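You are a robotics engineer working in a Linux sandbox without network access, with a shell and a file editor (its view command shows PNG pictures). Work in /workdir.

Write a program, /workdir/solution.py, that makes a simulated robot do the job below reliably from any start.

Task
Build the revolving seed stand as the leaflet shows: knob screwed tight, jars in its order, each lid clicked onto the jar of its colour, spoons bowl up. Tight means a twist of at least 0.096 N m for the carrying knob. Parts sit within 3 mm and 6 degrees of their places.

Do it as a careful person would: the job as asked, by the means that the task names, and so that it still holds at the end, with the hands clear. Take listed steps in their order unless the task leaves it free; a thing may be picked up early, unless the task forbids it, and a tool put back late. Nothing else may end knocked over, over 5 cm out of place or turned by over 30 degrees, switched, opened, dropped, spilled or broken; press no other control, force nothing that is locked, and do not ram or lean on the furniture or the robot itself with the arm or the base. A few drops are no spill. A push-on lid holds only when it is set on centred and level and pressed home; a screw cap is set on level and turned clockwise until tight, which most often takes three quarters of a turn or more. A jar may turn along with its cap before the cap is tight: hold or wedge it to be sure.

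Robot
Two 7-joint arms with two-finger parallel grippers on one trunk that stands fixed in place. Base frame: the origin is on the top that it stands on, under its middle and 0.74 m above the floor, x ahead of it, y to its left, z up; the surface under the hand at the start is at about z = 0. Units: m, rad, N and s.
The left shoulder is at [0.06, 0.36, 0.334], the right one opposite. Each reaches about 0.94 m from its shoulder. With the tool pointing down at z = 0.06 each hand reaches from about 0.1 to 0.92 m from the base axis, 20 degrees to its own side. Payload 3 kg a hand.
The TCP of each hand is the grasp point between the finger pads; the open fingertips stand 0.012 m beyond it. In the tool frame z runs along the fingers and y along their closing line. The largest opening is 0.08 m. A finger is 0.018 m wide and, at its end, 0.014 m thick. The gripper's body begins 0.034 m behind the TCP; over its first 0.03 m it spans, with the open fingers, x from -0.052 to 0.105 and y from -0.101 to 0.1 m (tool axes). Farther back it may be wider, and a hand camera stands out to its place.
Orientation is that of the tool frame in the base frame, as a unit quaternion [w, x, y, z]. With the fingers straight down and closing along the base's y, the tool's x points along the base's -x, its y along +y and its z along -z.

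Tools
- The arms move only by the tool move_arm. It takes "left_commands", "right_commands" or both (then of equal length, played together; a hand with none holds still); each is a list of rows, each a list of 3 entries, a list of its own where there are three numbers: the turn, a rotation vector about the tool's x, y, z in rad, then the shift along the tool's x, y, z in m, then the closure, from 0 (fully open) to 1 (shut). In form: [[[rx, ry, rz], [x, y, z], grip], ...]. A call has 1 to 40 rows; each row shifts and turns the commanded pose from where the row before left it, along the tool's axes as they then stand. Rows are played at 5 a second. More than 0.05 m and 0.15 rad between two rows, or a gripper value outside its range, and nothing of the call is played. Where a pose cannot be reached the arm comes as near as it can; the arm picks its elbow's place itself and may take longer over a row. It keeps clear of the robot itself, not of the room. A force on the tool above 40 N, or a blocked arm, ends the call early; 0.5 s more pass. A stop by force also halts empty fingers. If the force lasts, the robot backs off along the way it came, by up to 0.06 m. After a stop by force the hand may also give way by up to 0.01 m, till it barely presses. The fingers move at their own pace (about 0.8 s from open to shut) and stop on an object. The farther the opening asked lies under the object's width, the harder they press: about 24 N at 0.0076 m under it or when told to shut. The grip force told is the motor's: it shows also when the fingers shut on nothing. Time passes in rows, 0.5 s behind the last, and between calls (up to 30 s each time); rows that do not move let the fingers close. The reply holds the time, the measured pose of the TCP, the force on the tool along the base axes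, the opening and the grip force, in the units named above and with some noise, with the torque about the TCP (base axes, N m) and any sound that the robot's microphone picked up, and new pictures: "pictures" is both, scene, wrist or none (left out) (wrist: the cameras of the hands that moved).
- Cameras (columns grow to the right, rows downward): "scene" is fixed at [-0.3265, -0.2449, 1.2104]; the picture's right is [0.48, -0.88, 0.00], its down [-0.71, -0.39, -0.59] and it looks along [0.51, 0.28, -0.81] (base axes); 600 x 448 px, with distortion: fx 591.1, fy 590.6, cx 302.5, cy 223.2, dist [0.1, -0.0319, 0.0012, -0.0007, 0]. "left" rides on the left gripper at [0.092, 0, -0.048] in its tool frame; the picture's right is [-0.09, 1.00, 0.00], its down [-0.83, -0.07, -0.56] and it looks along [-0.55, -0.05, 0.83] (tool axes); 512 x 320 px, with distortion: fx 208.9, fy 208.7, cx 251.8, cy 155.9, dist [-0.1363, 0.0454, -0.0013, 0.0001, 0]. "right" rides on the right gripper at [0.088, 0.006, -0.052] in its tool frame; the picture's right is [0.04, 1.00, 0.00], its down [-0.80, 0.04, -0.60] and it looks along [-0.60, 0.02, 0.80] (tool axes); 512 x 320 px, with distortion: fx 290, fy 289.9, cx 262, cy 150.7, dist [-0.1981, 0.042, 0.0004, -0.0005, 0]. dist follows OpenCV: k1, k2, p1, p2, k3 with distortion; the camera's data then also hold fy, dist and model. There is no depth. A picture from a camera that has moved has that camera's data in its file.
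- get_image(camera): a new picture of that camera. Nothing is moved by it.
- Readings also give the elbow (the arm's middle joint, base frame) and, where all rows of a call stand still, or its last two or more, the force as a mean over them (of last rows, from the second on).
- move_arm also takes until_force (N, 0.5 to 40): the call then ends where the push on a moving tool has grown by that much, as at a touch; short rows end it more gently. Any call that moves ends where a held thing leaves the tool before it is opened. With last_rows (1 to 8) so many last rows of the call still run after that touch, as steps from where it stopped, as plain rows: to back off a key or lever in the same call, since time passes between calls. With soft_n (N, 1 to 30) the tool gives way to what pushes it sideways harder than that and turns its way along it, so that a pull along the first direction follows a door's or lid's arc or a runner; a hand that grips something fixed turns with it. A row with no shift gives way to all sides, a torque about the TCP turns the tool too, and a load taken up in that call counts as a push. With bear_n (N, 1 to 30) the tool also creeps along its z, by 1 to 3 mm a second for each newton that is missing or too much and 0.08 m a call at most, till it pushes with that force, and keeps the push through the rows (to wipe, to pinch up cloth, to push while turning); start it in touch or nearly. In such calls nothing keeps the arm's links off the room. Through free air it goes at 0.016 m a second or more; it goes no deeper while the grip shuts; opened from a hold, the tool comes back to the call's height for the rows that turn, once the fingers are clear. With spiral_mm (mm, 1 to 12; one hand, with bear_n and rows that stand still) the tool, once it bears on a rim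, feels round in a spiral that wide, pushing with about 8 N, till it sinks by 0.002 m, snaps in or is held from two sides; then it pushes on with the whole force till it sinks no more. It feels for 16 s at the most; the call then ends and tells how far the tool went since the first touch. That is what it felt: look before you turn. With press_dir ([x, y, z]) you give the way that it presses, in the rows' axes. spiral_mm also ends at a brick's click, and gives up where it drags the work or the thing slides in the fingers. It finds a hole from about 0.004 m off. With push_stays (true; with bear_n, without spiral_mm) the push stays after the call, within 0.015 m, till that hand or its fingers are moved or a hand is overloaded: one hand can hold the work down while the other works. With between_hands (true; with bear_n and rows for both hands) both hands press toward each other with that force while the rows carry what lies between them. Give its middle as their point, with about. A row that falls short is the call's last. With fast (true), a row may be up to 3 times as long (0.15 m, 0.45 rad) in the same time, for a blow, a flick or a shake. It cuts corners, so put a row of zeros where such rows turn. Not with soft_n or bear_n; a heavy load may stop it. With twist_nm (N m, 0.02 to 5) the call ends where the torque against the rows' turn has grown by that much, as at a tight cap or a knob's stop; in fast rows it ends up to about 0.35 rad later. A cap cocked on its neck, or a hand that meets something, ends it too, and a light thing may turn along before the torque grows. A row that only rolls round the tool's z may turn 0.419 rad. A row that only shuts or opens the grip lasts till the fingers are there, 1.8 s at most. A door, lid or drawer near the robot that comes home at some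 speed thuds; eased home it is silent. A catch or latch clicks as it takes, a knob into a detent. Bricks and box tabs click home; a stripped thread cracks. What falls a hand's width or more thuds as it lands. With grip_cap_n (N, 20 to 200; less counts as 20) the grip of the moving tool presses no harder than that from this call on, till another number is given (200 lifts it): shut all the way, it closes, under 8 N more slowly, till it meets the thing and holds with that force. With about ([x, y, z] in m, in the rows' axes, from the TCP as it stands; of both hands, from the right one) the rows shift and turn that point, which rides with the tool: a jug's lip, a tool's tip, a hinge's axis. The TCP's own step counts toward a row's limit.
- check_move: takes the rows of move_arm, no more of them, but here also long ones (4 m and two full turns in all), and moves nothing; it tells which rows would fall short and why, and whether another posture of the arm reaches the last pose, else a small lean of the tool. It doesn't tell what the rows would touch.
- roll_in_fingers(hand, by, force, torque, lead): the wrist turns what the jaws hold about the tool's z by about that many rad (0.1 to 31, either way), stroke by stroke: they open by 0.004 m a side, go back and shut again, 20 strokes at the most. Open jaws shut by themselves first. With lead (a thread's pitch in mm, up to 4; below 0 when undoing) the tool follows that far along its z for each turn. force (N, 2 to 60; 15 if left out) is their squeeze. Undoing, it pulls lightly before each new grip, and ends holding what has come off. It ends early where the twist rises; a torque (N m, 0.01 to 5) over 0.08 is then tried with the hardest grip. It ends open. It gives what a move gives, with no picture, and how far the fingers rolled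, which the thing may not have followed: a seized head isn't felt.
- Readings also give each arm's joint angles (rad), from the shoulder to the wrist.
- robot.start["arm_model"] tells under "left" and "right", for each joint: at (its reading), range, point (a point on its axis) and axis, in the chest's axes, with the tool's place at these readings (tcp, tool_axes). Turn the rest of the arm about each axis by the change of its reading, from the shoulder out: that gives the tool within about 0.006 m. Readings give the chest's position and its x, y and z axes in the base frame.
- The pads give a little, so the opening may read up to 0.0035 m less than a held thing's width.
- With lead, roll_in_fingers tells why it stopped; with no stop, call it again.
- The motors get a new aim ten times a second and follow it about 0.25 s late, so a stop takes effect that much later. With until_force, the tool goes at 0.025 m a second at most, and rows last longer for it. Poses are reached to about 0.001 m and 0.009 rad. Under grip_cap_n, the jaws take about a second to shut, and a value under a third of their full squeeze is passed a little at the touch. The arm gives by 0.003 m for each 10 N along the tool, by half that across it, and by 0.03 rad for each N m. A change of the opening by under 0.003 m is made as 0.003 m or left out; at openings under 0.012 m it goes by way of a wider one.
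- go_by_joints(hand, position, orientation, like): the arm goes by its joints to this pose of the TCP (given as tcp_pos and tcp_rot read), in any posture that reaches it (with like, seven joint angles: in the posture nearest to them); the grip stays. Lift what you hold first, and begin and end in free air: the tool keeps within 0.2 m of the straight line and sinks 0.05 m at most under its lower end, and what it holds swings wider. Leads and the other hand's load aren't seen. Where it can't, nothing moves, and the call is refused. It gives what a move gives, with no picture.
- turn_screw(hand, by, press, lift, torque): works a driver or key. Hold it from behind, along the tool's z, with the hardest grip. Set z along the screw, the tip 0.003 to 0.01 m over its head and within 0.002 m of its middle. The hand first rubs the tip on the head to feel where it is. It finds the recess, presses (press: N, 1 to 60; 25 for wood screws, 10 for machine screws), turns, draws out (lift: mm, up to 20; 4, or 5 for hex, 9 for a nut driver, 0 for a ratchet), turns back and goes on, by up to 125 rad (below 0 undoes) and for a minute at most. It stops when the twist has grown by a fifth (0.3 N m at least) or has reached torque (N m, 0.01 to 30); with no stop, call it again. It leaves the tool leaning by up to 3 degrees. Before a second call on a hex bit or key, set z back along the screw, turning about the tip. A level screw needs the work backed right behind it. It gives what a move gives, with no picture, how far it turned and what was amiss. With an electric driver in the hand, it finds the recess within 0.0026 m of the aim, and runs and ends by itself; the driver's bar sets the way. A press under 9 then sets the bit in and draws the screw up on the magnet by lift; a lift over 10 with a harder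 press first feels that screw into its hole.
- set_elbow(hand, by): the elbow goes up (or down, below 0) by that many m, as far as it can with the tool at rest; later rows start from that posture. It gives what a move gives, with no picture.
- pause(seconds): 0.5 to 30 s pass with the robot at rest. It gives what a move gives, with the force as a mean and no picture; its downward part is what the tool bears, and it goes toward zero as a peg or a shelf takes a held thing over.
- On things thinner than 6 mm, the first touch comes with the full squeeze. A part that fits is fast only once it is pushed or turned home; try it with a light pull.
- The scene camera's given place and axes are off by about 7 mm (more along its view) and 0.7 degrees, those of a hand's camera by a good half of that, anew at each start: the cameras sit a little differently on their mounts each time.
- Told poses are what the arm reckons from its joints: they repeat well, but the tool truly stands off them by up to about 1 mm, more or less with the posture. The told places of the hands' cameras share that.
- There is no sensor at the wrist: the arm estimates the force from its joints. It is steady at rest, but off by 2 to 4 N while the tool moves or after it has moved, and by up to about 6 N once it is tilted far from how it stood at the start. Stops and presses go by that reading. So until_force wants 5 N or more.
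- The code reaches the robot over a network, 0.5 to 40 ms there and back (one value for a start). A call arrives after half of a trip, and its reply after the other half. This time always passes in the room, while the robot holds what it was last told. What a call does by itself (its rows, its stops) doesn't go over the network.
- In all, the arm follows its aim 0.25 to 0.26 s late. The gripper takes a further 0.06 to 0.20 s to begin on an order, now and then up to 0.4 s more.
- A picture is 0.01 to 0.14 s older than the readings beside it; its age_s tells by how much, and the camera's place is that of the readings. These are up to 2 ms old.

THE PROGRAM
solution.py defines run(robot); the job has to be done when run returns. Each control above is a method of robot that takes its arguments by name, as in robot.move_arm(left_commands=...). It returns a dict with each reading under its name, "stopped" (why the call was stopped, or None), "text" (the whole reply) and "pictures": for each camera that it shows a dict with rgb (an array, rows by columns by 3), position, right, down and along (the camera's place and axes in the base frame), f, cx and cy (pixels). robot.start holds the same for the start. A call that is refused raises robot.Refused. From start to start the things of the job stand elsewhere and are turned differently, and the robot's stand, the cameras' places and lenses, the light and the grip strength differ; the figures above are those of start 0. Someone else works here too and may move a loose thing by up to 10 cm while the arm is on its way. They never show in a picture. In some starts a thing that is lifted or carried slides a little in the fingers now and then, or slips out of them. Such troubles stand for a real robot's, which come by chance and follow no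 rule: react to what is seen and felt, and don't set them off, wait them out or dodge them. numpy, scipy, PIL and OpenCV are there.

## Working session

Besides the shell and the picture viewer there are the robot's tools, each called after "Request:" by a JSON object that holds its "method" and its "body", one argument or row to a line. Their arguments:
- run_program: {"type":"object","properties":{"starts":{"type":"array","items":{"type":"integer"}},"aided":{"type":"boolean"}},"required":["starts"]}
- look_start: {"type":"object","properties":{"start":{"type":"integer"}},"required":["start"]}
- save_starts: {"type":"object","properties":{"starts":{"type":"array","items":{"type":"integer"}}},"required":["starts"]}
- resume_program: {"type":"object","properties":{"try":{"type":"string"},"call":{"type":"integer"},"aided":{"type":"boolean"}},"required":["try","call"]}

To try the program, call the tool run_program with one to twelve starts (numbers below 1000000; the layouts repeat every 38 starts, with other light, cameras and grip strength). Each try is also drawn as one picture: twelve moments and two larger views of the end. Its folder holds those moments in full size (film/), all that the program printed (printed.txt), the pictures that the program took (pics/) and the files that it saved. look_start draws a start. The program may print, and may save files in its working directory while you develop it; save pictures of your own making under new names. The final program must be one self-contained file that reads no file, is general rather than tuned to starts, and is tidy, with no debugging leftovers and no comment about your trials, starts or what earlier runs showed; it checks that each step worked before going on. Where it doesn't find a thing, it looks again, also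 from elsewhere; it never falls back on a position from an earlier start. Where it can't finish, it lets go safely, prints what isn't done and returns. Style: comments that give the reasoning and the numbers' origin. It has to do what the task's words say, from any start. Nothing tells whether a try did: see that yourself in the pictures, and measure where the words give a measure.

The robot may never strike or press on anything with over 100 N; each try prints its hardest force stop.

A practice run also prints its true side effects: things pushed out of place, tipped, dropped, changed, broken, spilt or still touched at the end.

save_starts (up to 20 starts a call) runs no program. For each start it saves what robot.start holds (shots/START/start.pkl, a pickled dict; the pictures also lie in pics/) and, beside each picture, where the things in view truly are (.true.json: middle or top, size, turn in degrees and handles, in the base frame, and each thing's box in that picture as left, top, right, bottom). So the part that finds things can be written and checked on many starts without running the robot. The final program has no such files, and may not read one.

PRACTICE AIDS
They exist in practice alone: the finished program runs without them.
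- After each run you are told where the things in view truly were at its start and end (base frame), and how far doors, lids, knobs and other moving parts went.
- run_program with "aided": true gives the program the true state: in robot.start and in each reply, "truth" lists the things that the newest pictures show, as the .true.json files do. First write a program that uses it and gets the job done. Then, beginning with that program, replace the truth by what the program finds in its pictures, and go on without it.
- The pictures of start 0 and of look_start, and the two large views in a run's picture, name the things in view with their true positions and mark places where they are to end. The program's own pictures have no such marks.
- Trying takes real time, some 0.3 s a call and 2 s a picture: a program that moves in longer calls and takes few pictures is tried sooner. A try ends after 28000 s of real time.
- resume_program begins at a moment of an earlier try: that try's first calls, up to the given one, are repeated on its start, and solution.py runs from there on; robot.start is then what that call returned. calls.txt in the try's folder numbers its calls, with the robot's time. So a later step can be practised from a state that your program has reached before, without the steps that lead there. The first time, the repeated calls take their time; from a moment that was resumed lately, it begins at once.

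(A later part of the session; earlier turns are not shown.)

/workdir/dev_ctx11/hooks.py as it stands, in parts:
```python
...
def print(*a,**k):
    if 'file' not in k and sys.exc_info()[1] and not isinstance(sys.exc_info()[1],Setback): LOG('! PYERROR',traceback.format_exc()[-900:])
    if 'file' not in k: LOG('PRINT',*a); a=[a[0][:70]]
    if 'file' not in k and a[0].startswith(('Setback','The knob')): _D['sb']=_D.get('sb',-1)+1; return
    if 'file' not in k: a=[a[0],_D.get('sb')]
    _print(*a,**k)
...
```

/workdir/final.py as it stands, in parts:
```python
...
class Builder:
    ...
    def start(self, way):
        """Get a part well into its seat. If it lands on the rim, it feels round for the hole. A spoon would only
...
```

```bash
cd /workdir && cat dev/p3_arm.py
```

```text
# ---------------------------------------------------------------------------------------------
# The arms
# ---------------------------------------------------------------------------------------------

STEEP = 0.8  # a hand that leans more than this can reach in under and between the robot's own parts


def hover(pose):
    """Where the fingertips wait over a grip, clear of the part."""
    return raised(pose, 35 if pose[4] > STEEP else 60)


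def backed_off(pose):
    """A steeply leaning hand drawn back, along its fingers, out of such a nook."""
    return pose - np.r_[90 * tool_axes(pose)[:, 2], 0, 0] * (pose[4] > STEEP)


def hand_balls(opening):
    """The hand as balls (x, y, z, radius) in the tool frame, from the gripper's data sheet."""
    half = opening / 2
    # Fingers: 18 wide, 14 thick at the pads and flaring out to 27 above them.
    balls = [(x, side * (half + y), z, 0) for side in (-1, 1) for x in (-9, 0, 9)
             for y, z in ((0, 12), (14, 12), (14, -4), (21, -13), (27, -22))]
    # Palm, from 34 to 105 behind the TCP; the box on its -x side; the camera on its +x side.
    balls += [(x, y, -42, 8) for x in (-13, 0, 13) for y in np.linspace(-96, 96, 15)]
    balls += [(0, y, -68, 26) for y in np.linspace(-80, 80, 7)]
    balls += [(x, y, -88, 17) for x in (-12, 12) for y in np.linspace(-84, 84, 9)]
    balls += [(x, y, -50, 5) for x in (-35, -49) for y in (-13, 0, 13)]
    balls += [(x, y, z, 14) for x, z in ((84, -64), (102, -58)) for y in (-14, 14)]
    # The column up to the wrist.
    balls += [(0, 0, z, 52) for z in (-105, -150, -200, -240)] + [(70, 0, -95, 25)]
    return np.array(balls, float)


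def lowest_tcp(lean):
    """How low the TCP may come over the table: the fingertips 1.5 mm clear of it, the rest 3 mm."""
    balls = hand_balls(0)
    margins = np.where(balls[:, 3] > 0, balls[:, 3] + 3, 1.5)
    return (margins - balls[:, :3] @ tool_axes([0, 0, 0, 0, lean])[2]).max()


class Kinematics:
    """The arm's joints from robot.start["arm_model"], to rank poses before check_move is asked."""

    FREE = [0, 1, 3, 4, 5, 6]  # joint 3 stays at 0, the elbow-up posture that the arm prefers

    def __init__(self, model, chest):
        self.rest = np.array(model["at"])
        self.low, self.high = np.array(model["range"]).T
        self.points = (np.array(model["point"]) + chest) * 1000
        self.axes = unit(np.array(model["axis"]))
        self.tcp = (np.array(model["tcp"]) + chest) * 1000
        self.tool = np.array(model["tool_axes"]).T
        self.shoulder = self.points[0]

    def bearing(self, places):
        reach = np.asarray(places)[..., :2] - self.shoulder[:2]
        return np.arctan2(reach[..., 1], reach[..., 0])

    def forward(self, joints):
        rotation, shift, points, axes = np.eye(3)[None], np.zeros((len(joints), 3)), [], []
        for point, axis, change in zip(self.points, self.axes, (joints - self.rest).T):
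            points.append(rotation @ point + shift)
            rotation = rotation @ turn(np.outer(change, axis))
            axes.append(rotation @ axis)
            shift = points[-1] - rotation @ point
        return (rotation @ self.tcp + shift, rotation @ self.tool,
                np.stack(points, 1), np.stack(axes, 1))

    def solve(self, poses):
        """Joint angles, their least distance to a limit (-1: out of reach) and points along the lower forearm."""
        poses = np.atleast_2d(poses)
        goal, bearing = tool_axes(poses), self.bearing(poses)
        # Newton steps from a half-bent arm that already faces the goal and has its wrist rolled.
        joints = np.tile([0.0, 0.1, 0.0, 2.2, 0.0, 0.9, 0.0], (len(poses), 1))
        joints[:, 0] = bearing * self.axes[0, 2]
        joints[:, 6] = (bearing - poses[:, 3]) * self.axes[0, 2]
        for _ in range(12):
            tcp, tool, points, axes = self.forward(joints)
            twist = Rotation.from_matrix(goal @ tool.transpose(0, 2, 1)).as_rotvec()
            error = np.c_[(poses[:, :3] - tcp) / 300, twist]
            rows = np.dstack([np.cross(axes, tcp[:, None] - points) / 300, axes])[:, self.FREE]
            step = np.linalg.solve(rows @ rows.transpose(0, 2, 1) + 0.002 * np.eye(6),
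                                   rows @ error[..., None])[..., 0]
            joints[:, self.FREE] += step / np.maximum(1, 2 * abs(step).max(1, keepdims=True))
        # With its wrist nearly straight the real arm strays from this posture, so that counts as barely in reach.
        slack = np.c_[joints - self.low, self.high - joints, (joints[:, 5] - 0.25).clip(0.041)].min(1)
        # At the wrist, the forearm's housing stands out toward the other arm.
        elbow, wrist, inward = points[:, 3], points[:, 4], -axes[:, 5] * np.sign(self.axes[5, 1] * self.shoulder[1])
        forearm = [wrist + 75 * inward] + [wrist + share * (elbow - wrist) for share in (0, 0.2, 0.4)]
        return joints, np.where(np.linalg.norm(error, axis=1) < 0.003, slack, -1), np.stack(forearm, 1)


class Arm:
    """One arm. It keeps the commanded pose, since the rows of move_arm are steps from that."""

    def __init__(self, robot, side, room):
        self.robot, self.side, self.room = robot, side, room
        self.kin = Kinematics(robot.start["arm_model"][side], robot.start["chest position"])
        room.shoulders.append(self.kin.shoulder)
        self.outward = np.sign(self.kin.shoulder[1])
        # It waits high and swung out to its own side, where it leaves the table to the other arm.
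        self.home = self.from_polar(280, 0.8 * self.outward, 380, 0, 0)
        self.mount = np.zeros(6)  # correction of the camera's told place and axes
        self.table = -5.0  # the table's height as this arm reckons it, until it is felt
        self.calibrated = False
        self.setup_cost = 0.5  # of choosing this arm while it isn't calibrated
        self.twisted = False  # whether it is in a posture that Kinematics doesn't cover
        self.heard = ""
        self.load = self.in_hand = None  # the Thing in the fingers, and its pose in the tool frame
        self.load_width = 0
        self.failed_poses = []
        self.read(robot.start)
        self.aim, self.aim_axes, self.opening = self.tcp, self.axes, self.width

    def read(self, reply):
        self.text = reply["text"]
        self.heard += " ".join(line for line in self.text.splitlines() if "heard" in line)
        self.tcp = np.array(reply[self.side + "_tcp_pos"]) * 1000 - self.table * UP
        self.axes = Rotation.from_quat(np.roll(reply[self.side + "_tcp_rot"], -1)).as_matrix()
        self.joints = np.array(reply[self.side + "_joint angles"])
        self.width = reply[self.side + "_gripper_width"] * 1000
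        self.push = reply[self.side + "_contact_force"][2]
        self.twist = reply[self.side + "_ft_torque"][2]
        if self.load is not None:
            self.load.become(replace(self.in_hand).move(self.tcp, self.axes, 0))
            self.load.held_at = self.tcp

    def hold(self, thing):
        self.load, self.in_hand = thing, replace(thing).move(-self.tcp, self.axes.T, self.tcp)
        self.load_width = self.width

    def view(self):
        return View(self, self.robot.get_image(camera=self.side)["pictures"][self.side])

    def trust_reading(self, share):
        """Draw the reckoned command toward the reading."""
        self.aim = self.aim + share * (self.tcp - self.aim)
        self.aim_axes = self.aim_axes @ turn(share * turn_between(self.aim_axes, self.axes))

    @property
    def pose(self):
        """The commanded pose; its yaw is unwound by the wrist's roll, which spans over a half turn."""
        rough = self.kin.bearing(self.aim) - self.joints[6] * self.kin.axes[0, 2]
        closing, along = self.aim_axes[:, 1], self.aim_axes[:, 2]
        yaw = rough + wrap(np.arctan2(-closing[0], closing[1]) - rough)
        return np.r_[self.aim, yaw, np.arctan2(-along @ heading(yaw), -along[2])]

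    @property
    def downward(self):
        return (-UP @ self.aim_axes).tolist()

    def polar(self, pose):
        """(radius, bearing, z, yaw against the bearing, lean) about the shoulder."""
        bearing = self.kin.bearing(pose)
        return np.array([apart(pose, self.kin.shoulder), bearing, pose[2], pose[3] - bearing, pose[4]])

    def from_polar(self, radius, bearing, z, yaw, lean):
        return np.r_[(self.kin.shoulder + radius * heading(bearing))[:2], z, yaw + bearing, lean]

    def poses(self, place, yaws, lean):
        """Poses at one place, their yaws unwound toward the middle of the wrist's roll."""
        middle = self.kin.bearing(place) - (self.kin.low[6] + self.kin.high[6]) / 2 * self.kin.axes[0, 2]
        return np.array([np.r_[place, middle + wrap(yaw - middle), lean] for yaw in yaws])

    # -- moves --------------------------------------------------------------------------------

    def steps(self, poses):
        """The turn and shift from each pose to the next, in the tool's axes."""
        place, axes = self.aim, self.aim_axes
        for pose, next_axes in zip(poses, tool_axes(poses)):
            yield turn_between(axes, next_axes), (pose[:3] - place) @ axes
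            place, axes = pose[:3], next_axes

    def rows(self, steps):
        closure = float(np.clip(1 - self.opening / 80, 0, 1))
        return {self.side + "_commands": [[rotation.tolist(), (shift / 1000).tolist(), closure]
                                          for rotation, shift in steps]}

    def send(self, rows, pushing=False, **options):
        """One call of move_arm. True if a touch or twist that was asked for ended it."""
        reply = self.robot.move_arm(**rows, **options)
        self.read(reply)
        why = reply["stopped"] or ("fell short" if "out of reach" in self.text else "")
        if "row's line" in why or "bear_n" in options:
            self.aim = at_height(self.aim, self.tcp[2])
        if "row's line" not in why:
            # Each stop puts the reckoning off by a millimetre or so; free moves make up for that.
            self.trust_reading(1 if why or "spiral_mm" in options else 0 if pushing else 0.3)
        if self.load is not None and self.width < self.load_width - 3.5:
            lost, self.load = self.load, None
            lost.place, lost.tumbled = None, True
            raise Setback(f"the {lost.name} slipped out of the fingers")
        # A spiral always tells why it ended; even a slow touch can jolt the reading past the force limit.
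        expected = ("asked" in why or "spiral_mm" in options
                    or "its limit" in why and (pushing or "until_force" in options))
        if why and not expected:
            raise (Setback if reply["stopped"] else NoWay)(f"the {self.side} arm {why.split(';')[0]}")
        return bool(why)

    def play(self, poses, **options):
        """Move through poses, one a row."""
        askew = turn_between(self.aim_axes, tool_axes(self.pose))
        if count := min(int(np.linalg.norm(askew) / 0.07), 40):  # a move by the joints was cut short
            self.aim_axes = tool_axes(self.pose)
            self.send(self.rows([(askew / count, 0 * UP)] * count))
        for part in np.array_split(np.array(poses), -(-len(poses) // 40)):
            rows = self.rows(self.steps(part))
            self.aim, self.aim_axes = part[-1, :3], tool_axes(part[-1])
            if self.send(rows, **options):
                return True
        return False

    def line(self, goal, step=15.0, **options):
        """Straight move, at most `step` mm and 0.14 rad a row (a row may turn 0.15)."""
        start = self.pose
        count = max(np.linalg.norm(goal[:3] - start[:3]) / step, np.hypot(*(goal - start)[3:]) / 0.13)
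        return self.play(np.linspace(start, goal, int(count) + 2)[1:], **options)

    def rest(self, count=1, **options):
        return self.send(self.rows([(0 * UP, 0 * UP)] * count), pushing=True, **options)

    def grip(self, opening, **options):
        self.opening = opening
        self.rest(**options)

    def settle(self, target, point=0 * UP):
        """Bring a point of the tool frame right to a target. The joints stick, so that the tool
        stops up to 1.5 mm off its aim; the aim is moved on by most of what is missing."""
        for _ in range(4):
            miss = target - self.tcp - self.axes @ point
            if np.linalg.norm(miss * [1, 1, 0.5]) < 0.6:
                break
            self.line(self.pose + np.r_[0.7 * miss, 0, 0], 5)

    def sink(self, by, force, step=5.0):
        """Straight down; True if a touch ended it."""
        return self.line(raised(self.pose, -by), step, until_force=force)

    # -- planning -----------------------------------------------------------------------------

    def sweep(self, corners, step, coarser=1):
        """Poses along corners given in polar form: arcs about the shoulder keep the elbow's bend."""
        poses = []
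        for a, b in zip(corners, corners[1:]):
            radius, bearing, z, yaw, lean = b - a
            length = np.linalg.norm([radius, bearing * max(a[0], b[0]), z * (2 if z < 0 else 1)])
            count = max(length, np.hypot(yaw + bearing, lean) * max(step / 0.13, 110)) / step / coarser
            poses += [self.from_polar(*p) for p in np.linspace(a, b, int(np.ceil(count)) + 1)[1:]]
        return np.array(poses or [self.from_polar(*corners[-1])])

    def gaps(self, poses, opening, skip, more=()):
        """For each pose, the gap to the room from the hand and from more balls (centres for each pose, radius)."""
        hand = hand_balls(opening)
        centres = poses[:, None, :3] + hand[:, :3] @ tool_axes(poses).transpose(0, 2, 1)
        radii = np.concatenate([hand[:, 3], *(np.full(places.shape[1], radius) for places, radius in more)])
        centres = np.concatenate([centres, *(places for places, _ in more)], 1)
        over_table = np.where(radii > 0, centres[..., 2], np.inf)  # only the fingers come close to it
        # The other hand waits at the mirror image of this one's home; with its camera it is 120 mm round.
        x, y, z = np.moveaxis(centres - self.home[:3] * [1, -1, 1], -1, 0)
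        other_hand = outside(np.hypot(x, y) - 120, -z - 12)
        return (np.min([self.room.gap(centres, skip, allowance=0.4 * radii), over_table, other_hand], 0) - radii).min(1)

    def clearance(self, poses, opening, skip=(), load=()):
        """For each pose: the slack of the joints, and the gap from hand, wrist and load to the room."""
        poses = np.atleast_2d(poses)
        load = poses[:, None, :3] + np.reshape(load, (-1, 3)), 0
        if self.twisted:  # the arm is then left to the robot's own check
            return np.ones(len(poses)), self.gaps(poses, opening, skip, [load])
        _, slack, forearm = self.kin.solve(poses)
        return slack, self.gaps(poses, opening, skip, [(forearm, 70), load])  # it is about 130 mm thick

    def rate(self, poses, opening, skip=(), swing=(0,)):
        """What it costs to come down to each pose and swing there; infinite where that can't be done."""
        checked = [poses + [0, 0, 0, yaw, 0] for yaw in swing] + [[backed_off(hover(pose)) for pose in poses]]
        slack, gap = np.reshape(self.clearance(np.concatenate(checked), opening, skip), (2, len(checked), -1)).min(1)
        stretch = (np.linalg.norm(poses[:, :2] - self.kin.shoulder[:2], axis=1) - 450) / 250
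        cost = 0.15 / slack.clip(0.01) + 12 / gap.clip(1, 30) + stretch ** 2 + 0.1 * abs(poses[:, 3] - self.pose[3])
        return np.where((slack > 0.04) & (gap > 2.5), cost + self.wariness(poses), np.inf)

    def wariness(self, poses):
        """What it costs to try a failed pose again. After two failures, another one has to be found."""
        failures = sum((abs(poses - pose) < [20, 20, 20, 0.4, 0.2]).all(-1) for pose in self.failed_poses)
        return np.where(failures < 2, 3 * failures, np.inf)

    def load_points(self):
        """The underside of what is carried, from the TCP, as a disc that covers any turn of it."""
        if self.load is None:
            return ()
        reach = self.load.surface - self.tcp
        radius = np.linalg.norm(reach[:, :2], axis=1).max()
        depth = max(-reach[:, 2].min(), np.linalg.norm(self.in_hand.place))
        return np.concatenate([share * radius * AROUND[::2] - depth * UP for share in (0.3, 0.65, 1)])

    def kept_low(self, start, a, b, end):
        """A straight crossing that rises only where it has to: a load that slips then has less far to fall."""
        corners, path, load = [start], np.linspace(a, b, 40), self.load_points()
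        for z in np.arange(start[2], a[2] - 20, 45):
            low = [at_height(corner, z) for corner in path]
            slack, gap = self.clearance([self.from_polar(*corner) for corner in low], 0, [self.load], load)
            count = np.cumprod((slack > 0.03) & (gap > 14)).sum() - 3
            if count > 0:
                corners, path = corners + [low[0], low[count]], path[count:]
        return [*corners, path[0], b, end]

    def clear_routes(self, first, last):
        """Corners of the ways that rise, cross over clear of the room and come down; the lowest first."""
        start, end = self.polar(first), self.polar(last)
        skip, load, lowest = [self.load], self.load_points(), max(start[2], end[2])
        for z in [lowest] + [z for z in (110, 140, 175, 215, 260, 320, 380) if z > lowest + 10]:
            a, b = at_height(start, z), at_height(end, z)
            ends = self.clearance([self.from_polar(*a), self.from_polar(*b)], self.opening, skip, load)
            # Straight on; or with all turning done in the roomy middle of the arm's reach, to which the hand
            # may have to go on an arc inside the mast, or before it rises all the way; or drawn in, past a wall.
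            middle = np.r_[450, np.clip((a[1] + b[1]) / 2, -0.7, 0.7), z]
            via = [np.r_[middle, a[3], a[4] / 2], np.r_[middle, b[3], b[4] / 2]]
            arc_a, arc_b = (np.r_[pose[0], middle[1], pose[2:]] for pose in (a, b))
            low_a, low_b = (at_height(pose, np.clip(175, pose[2], z)) for pose in (start, end))
            drawn_in = [np.r_[min(a[0], b[0]), pose[1:]] for pose in (a, b)]
            detours = [a, *via, b], [a, arc_a, *via, arc_b, b], [low_a, *via, low_b], [a, *drawn_in, b]
            if self.twisted:  # it can't turn the hand as freely, but it can come nearer to its shoulder
                detours = ([a, a + [out, 0, 0, 0, 0], arc_a + [out, 0, 0, 0, 0], b] for out in (-50, 80))
            for corners in ([a, b], *detours):
                slack, gap = self.clearance(self.sweep(corners, 15), self.opening, skip, load)
                if slack.min() >= 0 and gap.min() >= np.clip(ends[1].min() - 2, 2, 15):
                    if self.load is not None and len(corners) == 2:
                        yield self.kept_low(start, a, b, end)
                    yield [start, *corners, end]

    def route(self, goal, then=()):
        """The lowest clear way to a pose that the robot's own check allows, with the poses `then`; or None."""
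        here, ends = self.pose, [(self.pose, goal)]
        if max(here[4], goal[4]) > STEEP:
            ends.append((backed_off(here), backed_off(goal)))
        for first, last in ends:
            for crossing in itertools.islice(self.clear_routes(first, last), None if self.twisted else 4):
                corners = [self.polar(here), *crossing, self.polar(goal)]
                sweeps = (self.sweep(corners, 45, coarser) for coarser in itertools.count(1, 0.5))
                poses = next(poses for poses in sweeps if len(poses) + len(then) <= 40)  # rows in one call
                verdict = self.robot.check_move(**self.rows(self.steps([*poses, *then])))["text"]
                short = re.search(r"fall short: row (\d+)", verdict)
                if not short:
                    return corners
                if then and ("no clear posture" in verdict or int(short[1]) > len(poses)):
                    return None
        return None

    def reaches(self, pose, margin=0):
        """Whether the robot's own check lets the hand come down to a pose, and to those a margin beside it."""
        beside = [pose + np.r_[margin * way, 0, 0] for way in heading(THIRDS)]
        return self.route(hover(pose), [*map(hover, beside), *beside, pose]) is not None

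    def reaches_somehow(self, pose):
        """Whether any posture at all gives a pose."""
        verdict = self.robot.check_move(**self.rows(self.steps([pose])))["text"]
        return "fall short" not in verdict or "another posture" in verdict

    def travel(self, goal, margin=0):
        """Go to a pose, provided that the hand has more than this margin round it there."""
        roomy = self.gaps(goal[None], self.opening or self.width, [self.load])[0] > margin
        corners = roomy and self.route(goal)
        if not corners:
            raise NoWay(f"the {self.side} arm finds no clear way")
        poses = [self.pose, *self.sweep(corners, 45 if self.load is None else 30)]
        # A stop takes effect 0.25 s late. Sinking 9 mm a row, the hand meets an unseen thing with under 100 N.
        self.play(np.concatenate([np.linspace(a, b, 2 + int(max(a[2] - b[2], 0) / 9) * (b[2] < 220))[1:]
                                  for a, b in zip(poses, poses[1:])]))

    def by_joints(self, pose, **posture):
        """True if the arm got there."""
        quaternion = np.roll(Rotation.from_matrix(tool_axes(pose)).as_quat(), 1).tolist()
        position = ((pose[:3] + self.table * UP) / 1000).tolist()
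        with suppress(self.robot.Refused):
            self.read(self.robot.go_by_joints(hand=self.side, position=position, orientation=quaternion, **posture))
            self.trust_reading(1)
        return np.linalg.norm(pose[:3] - self.tcp) < 10

    def twist_over(self, pose):
        """Come over a pose in whatever posture gets there; True if the hand can then go straight down to it."""
        self.park()
        self.twisted = self.by_joints(at_height(pose, 200))
        return self.twisted and self.reaches(pose)

    def in_usual_posture(self, pose):
        return apart(pose, self.aim) < 20 and abs(self.joints - self.kin.solve(pose)[0][0]).max() < 0.8

    def into_usual_posture(self, pose):
        return self.by_joints(pose, like=self.kin.solve(pose)[0][0].tolist()) and self.in_usual_posture(pose)

    def untwist(self):
        """Back into the usual posture, by the joints; that works only from and to some places.

        The tool may swing 200 mm wide on the way, and the hand reaches 120 mm beyond it: the wall has to be farther.
        """
        goals = [self.from_polar(radius, bearing * self.outward, 380, 0, 0)
                 for radius, bearing in ((280, 0.8), (450, 0), (350, -0.7), (300, -1))]
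        goals = [goal for goal in goals if self.room.to_wall(goal[:3]) > 320] or goals[-1:]
        if self.room.to_wall(self.aim) < 320:
            with suppress(NoWay):
                self.travel(goals[0])
        for z in (max(self.aim[2], 200), 260, 140, 320):
            with suppress(Setback):
                self.line(at_height(self.pose, z))
            if any(map(self.into_usual_posture, goals)):
                self.twisted = False
                return
        raise Setback(f"the {self.side} arm can't get back into its usual posture")

    def park(self):
        if np.linalg.norm(self.home[:3] - self.aim) > 5 and not self.twisted:
            with suppress(NoWay):
                self.travel(self.home)
        if self.twisted or not self.in_usual_posture(self.home):  # long runs of rows wind the arm up, too
            self.untwist()
            if not (self.in_usual_posture(self.home) or self.into_usual_posture(self.home)):
                self.travel(self.home)
```

```bash
cd /workdir && cat dev/p4_plan.py
```

```text
# ---------------------------------------------------------------------------------------------
# Choosing grips and places
# ---------------------------------------------------------------------------------------------

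ANY_YAW = np.arange(24) * np.pi / 12
SWING = 0.28  # a tight ring is worked down by turning it this far to either side
STROKE = 2.1  # the knob is turned so far with each grip
WIDE, NARROW = 18, 9  # how far the fingers open beyond a part's width: on the table, and on the stand
SHIFTS = np.multiply.outer([35, 60, 90], AROUND[::3]).reshape(-1, 3)  # by which a thing may be moved aside


@dataclass
class Way:
    """How a part is taken, and where it is let go."""
    cost: float
    part: Thing
    arm: Arm
    pick: np.ndarray
    width: float
    upright: float  # the hand's lean at which the part is upright
    spare: float = NARROW
    drop: np.ndarray = None
    to_seat: bool = False
    blind: bool = False  # the stand can't be seen with the part in hand
    twisted: bool = False  # the arm has to leave its usual posture to take it

    def carried(self, pose):
        """The part as it will be with the hand at a pose."""
        rotation = tool_axes(pose) @ tool_axes(self.pick).T
        return replace(self.part).move(pose[:3] - self.pick[:3], rotation, self.pick[:3])

    def as_it_is(self):
        """The height and lean at which to let go so that the part comes to lie as it does now."""
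        z, lean = self.pick[2] - self.part.surface[:, 2].min(), self.pick[4]
        return max(z, lowest_tcp(lean)), lean

    def righting(self):
        """The height and lean at which to let go so that the part comes to stand; None if there is none.

        Near the table the hand can't lean far, so a low part is let go aslant, well within the
        angle at which it would tip over. One that is upside down gets onto its edge first.
        """
        shape, options = self.part.shape, []
        for lean in np.arange(-1.2, 1.2, 0.02):
            then = self.carried(np.array([0, 0, 0, 0, lean]))
            depth = -min(then.surface[:, 2].min(), then.place[2])
            fall = max(lowest_tcp(lean) - depth, 0)
            slant, limit = ((then.tilt, 0.6 * np.arctan(2 * shape.profile[0, 1] / shape.height))
                            if self.part.lying else (abs(then.tilt - np.pi / 2), 0.1))
            if fall < 12 and slant < limit:
                options.append((fall + 40 * slant, depth + fall, lean))
        return min(options)[1:] if options else None


def nearer(place, goal):
    """How much nearer to a goal each of the SHIFTS takes a place."""
    return apart(place, goal) - np.linalg.norm((place + SHIFTS - goal)[:, :2], axis=1)


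def cheapest(ways):
    return sorted((way for way in ways if np.isfinite(way.cost)), key=lambda way: way.cost)


def best_pose(arm, poses, costs, ask):
    """The cheapest pose and its cost; with ask, the cheapest that the robot's own check allows too.

    A closer look shifts a pose by a few mm, so one at the very edge of the arm's reach costs extra.
    """
    best = np.inf, poses[0]
    for cost, pose in ((costs[index], poses[index]) for index in np.argsort(costs)[:6]):
        if cost < best[0] and (not ask or arm.reaches(pose, margin=10)):
            return cost, pose
        if cost + 10 < best[0] and arm.reaches(pose):
            cost += 10 if arm.reaches(pose, margin=3) else 30
            best = (cost, pose) if cost < best[0] else best
    return best


@contextmanager
def supposed(thing, **changes):
    """Plan as if a thing were otherwise."""
    real = vars(thing).copy()
    vars(thing).update(changes)
    try:
        yield
    finally:
        vars(thing).update(real)


def grip_height(part, lean):
    """The TCP over the underside of a part that isn't on its side."""
    return max(part.handling.grip, part.handling.floor + lowest_tcp(lean))


def kinds_of_grip(part):
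    """(place of the TCP, yaws, lean, width between the pads, lean at which the part would be upright)."""
    handling, spoon = part.handling, part.shape is SPOON
    floor = part.surface[:, 2].min() * (part.propped and not spoon)
    if not part.lying:
        for lean in Handling.leans + (0.82, 0.91, 0.98) * (handling.pinch > 0):
            if part.upright:
                yield part.along(grip_height(part, lean)), ANY_YAW, lean, handling.width, lean
            else:
                yield at_height(part.place, floor + grip_height(part, lean)), ANY_YAW, lean, handling.width, np.inf
        return
    # With the pads across it, leaning the hand the other way stands it up.
    for lean, side in itertools.product((0.91, 0.79, 0.6, 0.36, 0, -0.45), (0, 1)):
        yaw, upright = part.yaw + side * np.pi, lean + (2 * side - 1) * part.tilt
        grips = []
        if -0.5 < upright < 0.75:
            grips += [(grip_height(part, upright), yaw, handling.width, upright)]
        elif handling.pinch:
            grips += [(handling.pinch, yaw, handling.width, upright)]
        # These serve only to shift it: a spoon by whatever end sticks out, anything else end to end.
        if spoon:
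            grips += [(along, yaw, width, np.inf) for along, width in ((12, 6), (38, 6), (88, 17))]
        elif abs(part.tilt - np.pi / 2) < SLANT:
            grips += [(part.shape.height / 2, yaw + np.pi / 2, part.shape.height, np.inf)]
        lowest = floor + lowest_tcp(lean) - 1.5 * spoon  # a spoon on the table needs the tips right down on it
        for along, yaw, width, upright in grips:
            yield np.maximum(part.along(along), [-np.inf, -np.inf, lowest]), [yaw], lean, width, upright


class Planner:
    def __init__(self, room, arms):
        self.room, self.arms = room, arms

    def lookout(self, place, arms):
        """An arm and a pose from which to look down, at a place or else higher up."""
        for higher in (0, 70, 140):
            options = []
            for arm, lean in itertools.product(arms, (0, 0.5)):
                poses = arm.poses(raised(place, higher), ANY_YAW, lean)
                cost, pose = best_pose(arm, poses, arm.rate(poses, 80), ask=True)
                options.append((cost + 3 * lean + 4 * arm.setup_cost, arm, pose))
            cost, arm, pose = min(options, key=lambda option: option[0])
            if np.isfinite(cost):
                return arm, pose
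        raise NoWay("no hand can get a close look")

    def grips(self, part, skip=()):
        """The best way to take a part for each arm and kind of grip.

        Where there is none, the fingers open less, the yaws between are tried, and a propped part is taken higher.
        """
        found = []
        for spare, between, higher in ((WIDE, 0, 1.5), (NARROW, 0, 3), (NARROW, 1 / 3, 4), (NARROW, -1 / 3, 5)):
            for arm, (place, yaws, lean, width, upright) in itertools.product(self.arms, kinds_of_grip(part)):
                poses = arm.poses(raised(place, higher * part.propped), np.add(yaws, between * ANY_YAW[1]), lean)
                if lean > STEEP and not part.lying:  # the pads' lowest corners are then 5 mm beyond the TCP
                    poses[:, :3] += 5 * heading(poses[:, 3])
                costs = arm.rate(poses, width + spare, [part, *skip]) + arm.setup_cost
                if part.shape is SPOON and part.upright:  # its bowl goes between the fingers best flat to them
                    costs += 8 * np.cos(poses[:, 3] - part.yaw) ** 2
                cost, pose = best_pose(arm, poses, costs + 3 * np.isinf(upright), ask=not skip)
                if np.isfinite(cost):
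                    found.append(Way(cost, part, arm, pose, width, upright, spare))
                    yield found[-1]
            if found:
                break

    def seating(self, arm, part, lean, origin=None, skip=()):
        """The cost and the best pose that holds a part in its seat; origin is the part's in the tool frame."""
        room, ask, yaws, swing = self.room, not skip, ANY_YAW, (0,)
        if part in room.column:
            skip = [*room.column, *skip]
            swing = np.linspace(0, -STROKE, 7) if part is room.knob else (-SWING, 0, SWING)
        else:
            skip = [part, room.plate, *room.jars, *skip]
            if lean in part.handling.leans:  # the fingers have room only if they close across the spoke
                yaws = room.spoke(part) + np.add.outer([0, np.pi], [0, -0.15, 0.15]).ravel()
        poses = arm.poses(room.seat(part), yaws, lean)
        poses[:, :3] += grip_height(part, lean) * UP if origin is None else -tool_axes(poses) @ origin
        return best_pose(arm, poses, arm.rate(poses, part.handling.width + NARROW, skip, swing), ask)

    def to_seat(self, part):
        """The ways to take a part straight to its seat, the best first. An upright hand is preferred."""
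        found = []
        for way in self.grips(part) if part.shape is SPOON or part.upright and not part.propped else ():
            if way.upright in part.handling.leans or part.shape is SPOON and abs(way.upright) < 1.25:
                origin = (part.place - way.pick[:3]) @ tool_axes(way.pick)
                cost, drop = self.seating(way.arm, part, way.upright, origin)
                found.append(replace(way, cost=way.cost + cost + 5 * abs(way.upright), drop=drop, to_seat=True))
        return cheapest(found)

    @staticmethod
    def to_spot(grips, spot, stand_up):
        found = []
        for way in grips:
            if release := way.righting() if stand_up else way.as_it_is():
                z, lean = release
                drops = way.arm.poses(at_height(spot, z), ANY_YAW, lean)
                extra = 10 * way.carried(drops[0]).tilt if stand_up else 2 * abs(lean)
                found += [replace(way, cost=way.cost + cost + extra, drop=drop)
                          for drop, cost in zip(drops, way.arm.rate(drops, way.width + WIDE, [way.part]))]
        return cheapest(found)

    def free_spots(self, part):
        """Bare places on the table between the arms: roomy ones first, and of those the nearer."""
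        room, radius = self.room, max((part.handling.pinch + 10) * part.lying, part.shape.radius)
        gap = room.gap(TABLE + 3 * UP, [part]) - radius
        reach = np.array([np.linalg.norm((TABLE - shoulder)[..., :2], axis=2) for shoulder in room.shoulders])
        way = np.linalg.norm(TABLE - part.place, axis=2)
        usable = (gap > 12) & (TABLE[..., 0] > 180) & (abs(TABLE[..., 1]) < 400) & (reach.min(0) > 320) & (way > 25)
        if part is not room.foot:
            gap = np.minimum(gap, np.linalg.norm(TABLE - room.foot.place, axis=2) - 125 - radius)
        chart = usable * (gap > 0) * (300 + gap.clip(0, 80) - 0.08 * way - 0.3 * (reach.max(0) - 600).clip(0)
                                      - 0.6 * (300 - TABLE[..., 0]).clip(0))
        return list(peaks(chart, 14, 40))

    def site_is_good(self):
        """Whether the whole stand can be built where the foot is, however the plate ends up turned."""
        room, loose = self.room, self.room.parts[1:]

        def served(part):
            return any(np.isfinite(self.seating(arm, part, part.handling.leans[0], skip=loose)[0])
                       for arm in self.arms)

        # Within 220 mm of the mast, the robot's own check refuses many of the ways to the far seats.
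        good = (apart(room.foot.place, 0 * UP) > 220 and room.gap(room.foot.place + 30 * UP, room.parts) > 85
                and all(map(served, room.column[1:])))
        for yaw in ANY_YAW[::2]:
            with supposed(room.plate, place=room.foot.place, axes=turn(yaw * UP)):
                good = good and served(room.spoons[0])
        in_block = [spoon for spoon in room.spoons if spoon.upright and spoon not in room.built]
        return good and not any(map(self.is_in_the_way, in_block))

    def can_go_on(self, part, next_up):
        if part is self.room.foot:
            return self.site_is_good()
        if not part.upright and part.shape is not SPOON:
            return any(self.to_spot(self.grips(part), part.middle, stand_up=True))
        return any(self.to_seat(part) if next_up else self.grips(part))

    def relays(self, part, next_up=False):
        """The ways to put a part on a free spot from which it can go on: upright, or else better turned."""
        grips = [] if part.shape is SPOON and part.upright else list(self.grips(part))
        stand_ups = (False,) if part.upright or part.shape is SPOON else (True, False)
        for stand_up, spot in itertools.product(stand_ups, self.free_spots(part) if grips else ()):
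            for way in self.to_spot(grips, spot, stand_up)[:8 if part.lying and not stand_up else 2]:
                then = way.carried(way.drop).come_to_rest()
                with supposed(part, place=then.place, axes=then.axes):
                    good = self.can_go_on(part, next_up)
                if good and way.arm.reaches(way.drop):
                    yield way

    def twisted_grips(self, part):
        """The grips for which the hand has room, and which the arm reaches in some other posture than its usual one."""
        found = []
        for arm, (place, yaws, lean, width, upright) in itertools.product(self.arms, kinds_of_grip(part)):
            for pose in arm.poses(raised(place, 1.5 * part.propped), yaws, lean):
                gap = arm.gaps(np.linspace(pose, at_height(pose, 200), 6), width + NARROW, [part]).min()
                cost = 12 / min(gap, 30) + abs(lean) + arm.wariness(pose) if gap > 2.5 else np.inf
                found.append(Way(cost, part, arm, pose, width, upright, twisted=True))
        return (way for way in cheapest(found)[:60] if way.arm.reaches_somehow(way.pick))

    def to_any_spot(self, grip):
        """The way on from such a grip to a free spot, with as little turning of the wrist as may be; or None."""
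        arm = grip.arm
        ways = [way for spot in self.free_spots(grip.part) for way in self.to_spot([grip], spot, False)]
        ways.sort(key=lambda way: abs(arm.polar(way.drop) - arm.polar(way.pick))[3])
        return next((way for way in ways[:12] if arm.reaches(way.drop)), None)

    def along_shifts(self, points, skip):
        """For each of the SHIFTS: whether points get there without brushing anything, and the room they gain."""
        gaps = self.room.gap(np.multiply.outer(np.linspace(0, 1, 10), SHIFTS)[:, :, None] + points, skip)
        brushing = (gaps < 4).sum(-1)  # some may do so at first, but never more of them later on
        return (np.diff(brushing, axis=0) <= 0).all(0), (gaps[-1].clip(0, 90) - gaps[0].clip(0, 90)).mean(-1)

    def drags(self, part):
        """The ways to draw a small part into the open, pressed under the shut fingertips."""
        shape, spots = part.shape, []
        free, gains = self.along_shifts(part.surface, [part])
        if shape is SPOON:
            spots = [part.along(z) + 3 * UP for z in (8, 50, 90) if part.along(z)[2] < 12]
        elif part.lying and not part.propped:  # across its axis it would roll out from under them
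            spots = [part.along(part.handling.pinch) + shape.radius * UP]
            free &= abs(unit(SHIFTS) @ part.axes[:, 2]) > 0.97
        elif shape.height < 16 and not part.propped:
            spots = at_height(part.place, shape.height) + 0.6 * shape.radius * AROUND[::8]
        gains += 0.3 * nearer(part.middle, TABLE.mean((0, 1)))
        found = []
        for arm, lean, spot in itertools.product(self.arms, Handling.leans + (0.91, 1.05), spots):
            poses = arm.poses(spot, ANY_YAW, lean)
            poses[:, :3] -= tool_axes(poses) @ [-9 * np.sign(lean), 0, 12]  # the tips' lowest edge
            found += [Way(cost, part, arm, pose, 0, np.inf) for pose, cost in zip(poses, arm.rate(poses, 0, [part]))]
        for way in cheapest(found)[:30]:
            ends = way.pick + np.c_[SHIFTS, 0 * SHIFTS[:, :2]]
            costs = sum(way.arm.rate(way.pick + share * (ends - way.pick), 0, [part]) for share in (0.3, 0.65, 1))
            costs = np.where(free & (gains > 2), costs - gains, np.inf)
            if np.isfinite(costs.min()) and way.arm.route(hover(way.pick), [way.pick, ends[costs.argmin()]]):
                yield replace(way, drop=ends[costs.argmin()])

    def stand_aside(self, part):
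        """The ways to carry the stand, by its knob or spindle: off a part that lies against it, or into the open."""
        room, site = self.room, self.room.foot.place
        if not room.built or part.propped:
            return
        handle, z = room.foot, max([66] + [ring.along(ring.shape.height)[2] + 13.5 for ring in room.built[1:]])
        if room.knob in room.built:
            handle, z = room.knob, room.knob.place[2] + room.knob.handling.grip
        free, _ = self.along_shifts(site + np.r_[62 * AROUND + 3 * UP, 75 * AROUND + 26 * UP], room.built)
        gains = -nearer(site, part.middle) if apart(site, part.middle) < 190 else nearer(site, TABLE.mean((0, 1)))
        for shift in SHIFTS[[index for index in np.argsort(-gains) if free[index] and gains[index] > 20]]:
            with supposed(room.foot, place=site + shift):
                good = self.site_is_good()
            for arm in self.arms if good else ():
                poses = arm.poses(at_height(site, z), ANY_YAW, 0)
                costs = sum(arm.rate(poses + np.r_[share * shift, 0, 0], 48, room.built) for share in (0, 0.5, 1))
                cost, pose = best_pose(arm, poses, costs, ask=True)
                if np.isfinite(cost) and arm.reaches(drop := pose + np.r_[shift, 0, 0]):
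                    yield Way(cost, handle, arm, pose, handle.handling.width, 0, drop=drop)

    def is_in_the_way(self, part):
        """Whether the finished stand would stand on a part, or leave no room to take it."""
        room = self.room
        distance = np.inf if part.place is None else apart(part.middle, room.foot.place)
        with supposed(room.foot, shape=FINISHED):
            return distance < 105 or distance < 260 and not any(self.grips(part, room.parts[1:]))

    def in_seat(self, part):
        """The ways to take hold of a part again that has stopped short of home."""
        found = []
        for arm, lean in itertools.product(self.arms, part.handling.leans):
            cost, drop = self.seating(arm, part, lean)
            pick = np.r_[part.along(grip_height(part, lean)), drop[3:]]
            found.append(Way(cost + 5 * abs(lean), part, arm, pick, part.handling.width, lean, NARROW, drop, True))
        return cheapest(found)

    def ways(self, part, next_up=True):
        """Straight to its seat if that can be done; else by a free spot; else room is made for the hand."""
        def own_ways():
            return itertools.chain(self.to_seat(part) if next_up else (), self.relays(part, next_up))

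        yield from own_ways()
        neighbours = self.room.solids([part, *self.room.spoons, *self.room.built])
        for other in sorted(neighbours, key=lambda other: apart(other.place, part.place))[:4]:
            with supposed(other, place=None):
                helps = any(own_ways())
            if helps:
                yield from self.relays(other)
        if not (part.shape is SPOON and part.upright):
            yield from self.twisted_grips(part)
        yield from self.drags(part)
        yield from self.stand_aside(part)
```

```bash
cd /workdir && cp solution.py solution_055.py && cat > solution.py <<'E'
import numpy as np, pickle
def run(robot):
    print(robot.start["text"])
    r = robot.get_image(camera="scene")
    r = robot.get_image(camera="left")
    r = robot.get_image(camera="right")
E
ls runs/055_start95/pics | awk -F_ '$1>=860 && $1<=965' | grep png | tr '\n' ' '; sed -n 900,935p runs/055_start95/calls.txt | tr '\n' ';'
```

```text
876_left.png 879_left.png 882_left.png 885_left.png 888_left.png 894_right.png 897_right.png 900_right.png 903_right.png 906_right.png 914_left.png 917_left.png 956_left.png 959_left.png 900 783.4 s check_move;901 783.5 s check_move;902 783.5 s check_move;903 783.6 s check_move;904 783.7 s check_move;905 783.7 s check_move;906 783.8 s check_move;907 783.8 s check_move;908 791.3 s move_arm;909 791.3 s get_image;910 791.3 s check_move;911 792.4 s move_arm;912 792.4 s get_image;913 792.4 s check_move;914 793.3 s move_arm;915 794.1 s move_arm;916 796.8 s move_arm;917 797.9 s move_arm;918 799.6 s move_arm;919 799.6 s check_move;920 805.1 s move_arm;921 805.9 s move_arm;922 806.6 s move_arm;923 809.5 s move_arm;924 811.2 s move_arm;925 812.1 s move_arm;926 813.8 s move_arm;927 813.8 s check_move;928 819.9 s move_arm;929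 820.6 s move_arm;930 826.0 s go_by_joints;931 826.0 s check_move;932 826.0 s check_move;933 826.2 s check_move;934 826.2 s check_move;935 831.7 s move_arm;
```

Request:
{"method": "resume_program", "body": {
  "try": "055_start95",
  "call": 928,
  "aided": true
}}

```text
start 95: the program ran to its end; ended at 820 s after 3 calls; force stops 0; side effects: none; picture: runs/056_start95/film.png
truly, at the start (base frame, m): iron stand foot middle [0.35, 0.12, 0.044], turned -110.0 degrees; thrust bearing middle [0.276, -0.091, 0.004], turned 15.0 degrees; turning dish middle [0.315, 0.335, 0.008], turned 98.0 degrees; spacer sleeve middle [0.247, 0.142, 0.006], turned 67.0 degrees; jar plate middle [0.242, 0.578, 0.009], turned 105.0 degrees; green seed jar middle [0.341, -0.113, 0.03], turned -66.0 degrees; yellow seed jar middle [0.231, 0.068, 0.03], turned -118.0 degrees; pink seed jar middle [0.253, -0.219, 0.03], turned -123.0 degrees; seed spoon middle [0.478, -0.01, 0.058], turned -85.0 degrees; seed spoon middle [0.483, -0.06, 0.058], turned -85.0 degrees; seed spoon middle [0.487, -0.11, 0.058], turned -82.0 degrees; carrying knob middle [0.559, 0.413, 0.013], turned -157.0 degrees; green jar lid middle [0.324, -0.047, 0.005], turned 77.0 degrees; yellow jar lid middle [0.433, 0.05, 0.005], turned 84.0 degrees; pink jar lid middle [0.479, -0.234, 0.005], turned -68.0 degrees; leaflet middle [0.665, 0.062, 0.131], turned -102.0 degrees
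truly, at the end (base frame, m): iron stand foot middle [0.387, 0.157, 0.044], turned -109.0 degrees; turning dish middle [0.386, 0.157, 0.034], turned 83.0 degrees; jar plate middle [0.387, 0.157, 0.068], turned 53.0 degrees; green seed jar middle [0.341, -0.113, 0.03], turned -66.0 degrees; yellow seed jar middle [0.231, 0.068, 0.03], turned -118.0 degrees; pink seed jar middle [0.253, -0.219, 0.03], turned -123.0 degrees; seed spoon middle [0.478, -0.01, 0.058], turned -85.0 degrees; seed spoon middle [0.483, -0.06, 0.058], turned -85.0 degrees; seed spoon middle [0.487, -0.11, 0.058], turned -82.0 degrees; carrying knob middle [0.483, 0.396, 0.028], turned 41.0 degrees; green jar lid middle [0.324, -0.047, 0.005], turned 77.0 degrees; yellow jar lid middle [0.433, 0.05, 0.005], turned 84.0 degrees; pink jar lid middle [0.479, -0.234, 0.005], turned -68.0 degrees
clock: 819.9
left_tcp_pos: [0.2543, 0.5612, 0.3788]
left_tcp_rot: [0.001, -0.39, 0.921, -0.001]
left_contact_force: [1.4, -1.8, -0.2]
left_ft_torque: [0.38, -0.11, 0.0]
left_gripper_width: 0.0467
left_gripper_force: 0.1
left_joint angles: [-2.859, 1.325, 2.431, 2.649, -0.693, 1.702, 0.768]
left_elbow: [-0.204, 0.4929, 0.4721]
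right_tcp_pos: [0.256, -0.5609, 0.3785]
right_tcp_rot: [0.001, 0.386, 0.922, 0.0]
right_contact_force: [0.4, -1.3, -0.2]
right_ft_torque: [0.08, -0.13, 0.01]
right_gripper_width: 0.0201
right_gripper_force: 0.0
right_joint angles: [-0.103, -1.072, -0.517, 2.688, -0.45, 1.473, 0.471]
right_elbow: [-0.186, -0.3758, 0.548]
left joints allow a turn about the tool's z of: [4.712, -1.222]
chest position: [0.0001, 0.0001, 0.3341]
chest axes: [[1.0, 0.0, 0.0], [0.0, 1.0, 0.0], [0.0, 0.0, 1.0]]
stops so far: 1
```

Request:
{"method": "resume_program", "body": {
  "try": "055_start95",
  "call": 819,
  "aided": true
}}

```text
start 95: the program ran to its end; ended at 711 s after 3 calls; force stops 0; side effects: wj muk knob is still touched; wj muk foot is still touched; picture: runs/057_start95/film.png
truly, at the start (base frame, m): iron stand foot middle [0.35, 0.12, 0.044], turned -110.0 degrees; thrust bearing middle [0.276, -0.091, 0.004], turned 15.0 degrees; turning dish middle [0.315, 0.335, 0.008], turned 98.0 degrees; spacer sleeve middle [0.247, 0.142, 0.006], turned 67.0 degrees; jar plate middle [0.242, 0.578, 0.009], turned 105.0 degrees; green seed jar middle [0.341, -0.113, 0.03], turned -66.0 degrees; yellow seed jar middle [0.231, 0.068, 0.03], turned -118.0 degrees; pink seed jar middle [0.253, -0.219, 0.03], turned -123.0 degrees; seed spoon middle [0.478, -0.01, 0.058], turned -85.0 degrees; seed spoon middle [0.483, -0.06, 0.058], turned -85.0 degrees; seed spoon middle [0.487, -0.11, 0.058], turned -82.0 degrees; carrying knob middle [0.559, 0.413, 0.013], turned -157.0 degrees; green jar lid middle [0.324, -0.047, 0.005], turned 77.0 degrees; yellow jar lid middle [0.433, 0.05, 0.005], turned 84.0 degrees; pink jar lid middle [0.479, -0.234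, 0.005], turned -68.0 degrees; leaflet middle [0.665, 0.062, 0.131], turned -102.0 degrees
truly, at the end (base frame, m): green seed jar middle [0.341, -0.113, 0.03], turned -66.0 degrees; pink seed jar middle [0.253, -0.219, 0.03], turned -123.0 degrees; seed spoon middle [0.478, -0.01, 0.058], turned -85.0 degrees; seed spoon middle [0.483, -0.06, 0.058], turned -85.0 degrees; seed spoon middle [0.487, -0.11, 0.058], turned -82.0 degrees; carrying knob middle [0.487, 0.399, 0.033], turned -81.0 degrees; green jar lid middle [0.324, -0.047, 0.005], turned 77.0 degrees; yellow jar lid middle [0.433, 0.05, 0.005], turned 84.0 degrees; pink jar lid middle [0.479, -0.234, 0.005], turned -68.0 degrees; leaflet middle [0.665, 0.062, 0.131], turned -102.0 degrees
clock: 710.8
left_tcp_pos: [0.4871, 0.3999, 0.0512]
left_tcp_rot: [-0.342, 0.58, 0.679, 0.291]
left_contact_force: [-0.5, 0.0, 0.7]
left_ft_torque: [-0.25, -0.15, 0.06]
left_gripper_width: 0.0287
left_gripper_force: 26.6
left_joint angles: [1.525, 1.251, -1.094, 2.389, 0.492, 0.747, -1.407]
left_elbow: [0.147, 0.0519, 0.3971]
right_tcp_pos: [0.2543, -0.561, 0.3787]
right_tcp_rot: [0.002, 0.388, 0.921, 0.001]
right_contact_force: [-0.4, -1.1, -1.2]
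right_ft_torque: [0.17, -0.18, -0.04]
right_gripper_width: 0.0797
right_gripper_force: 0.0
right_joint angles: [-0.105, -1.079, -0.518, 2.69, -0.452, 1.475, 0.473]
right_elbow: [-0.188, -0.3748, 0.547]
left joints allow a turn about the tool's z of: [3.142, -3.665]
the left forearm leant on something, up to 18 N
chest position: [0.0001, 0.0001, 0.3341]
chest axes: [[1.0, 0.0, 0.0], [0.0, 1.0, 0.0], [0.0, 0.0, 1.0]]
stops so far: 1
stopped in row 16 (left hand): the arm was blocked (forearm on something outside); the commanded pose is now the measured one
```

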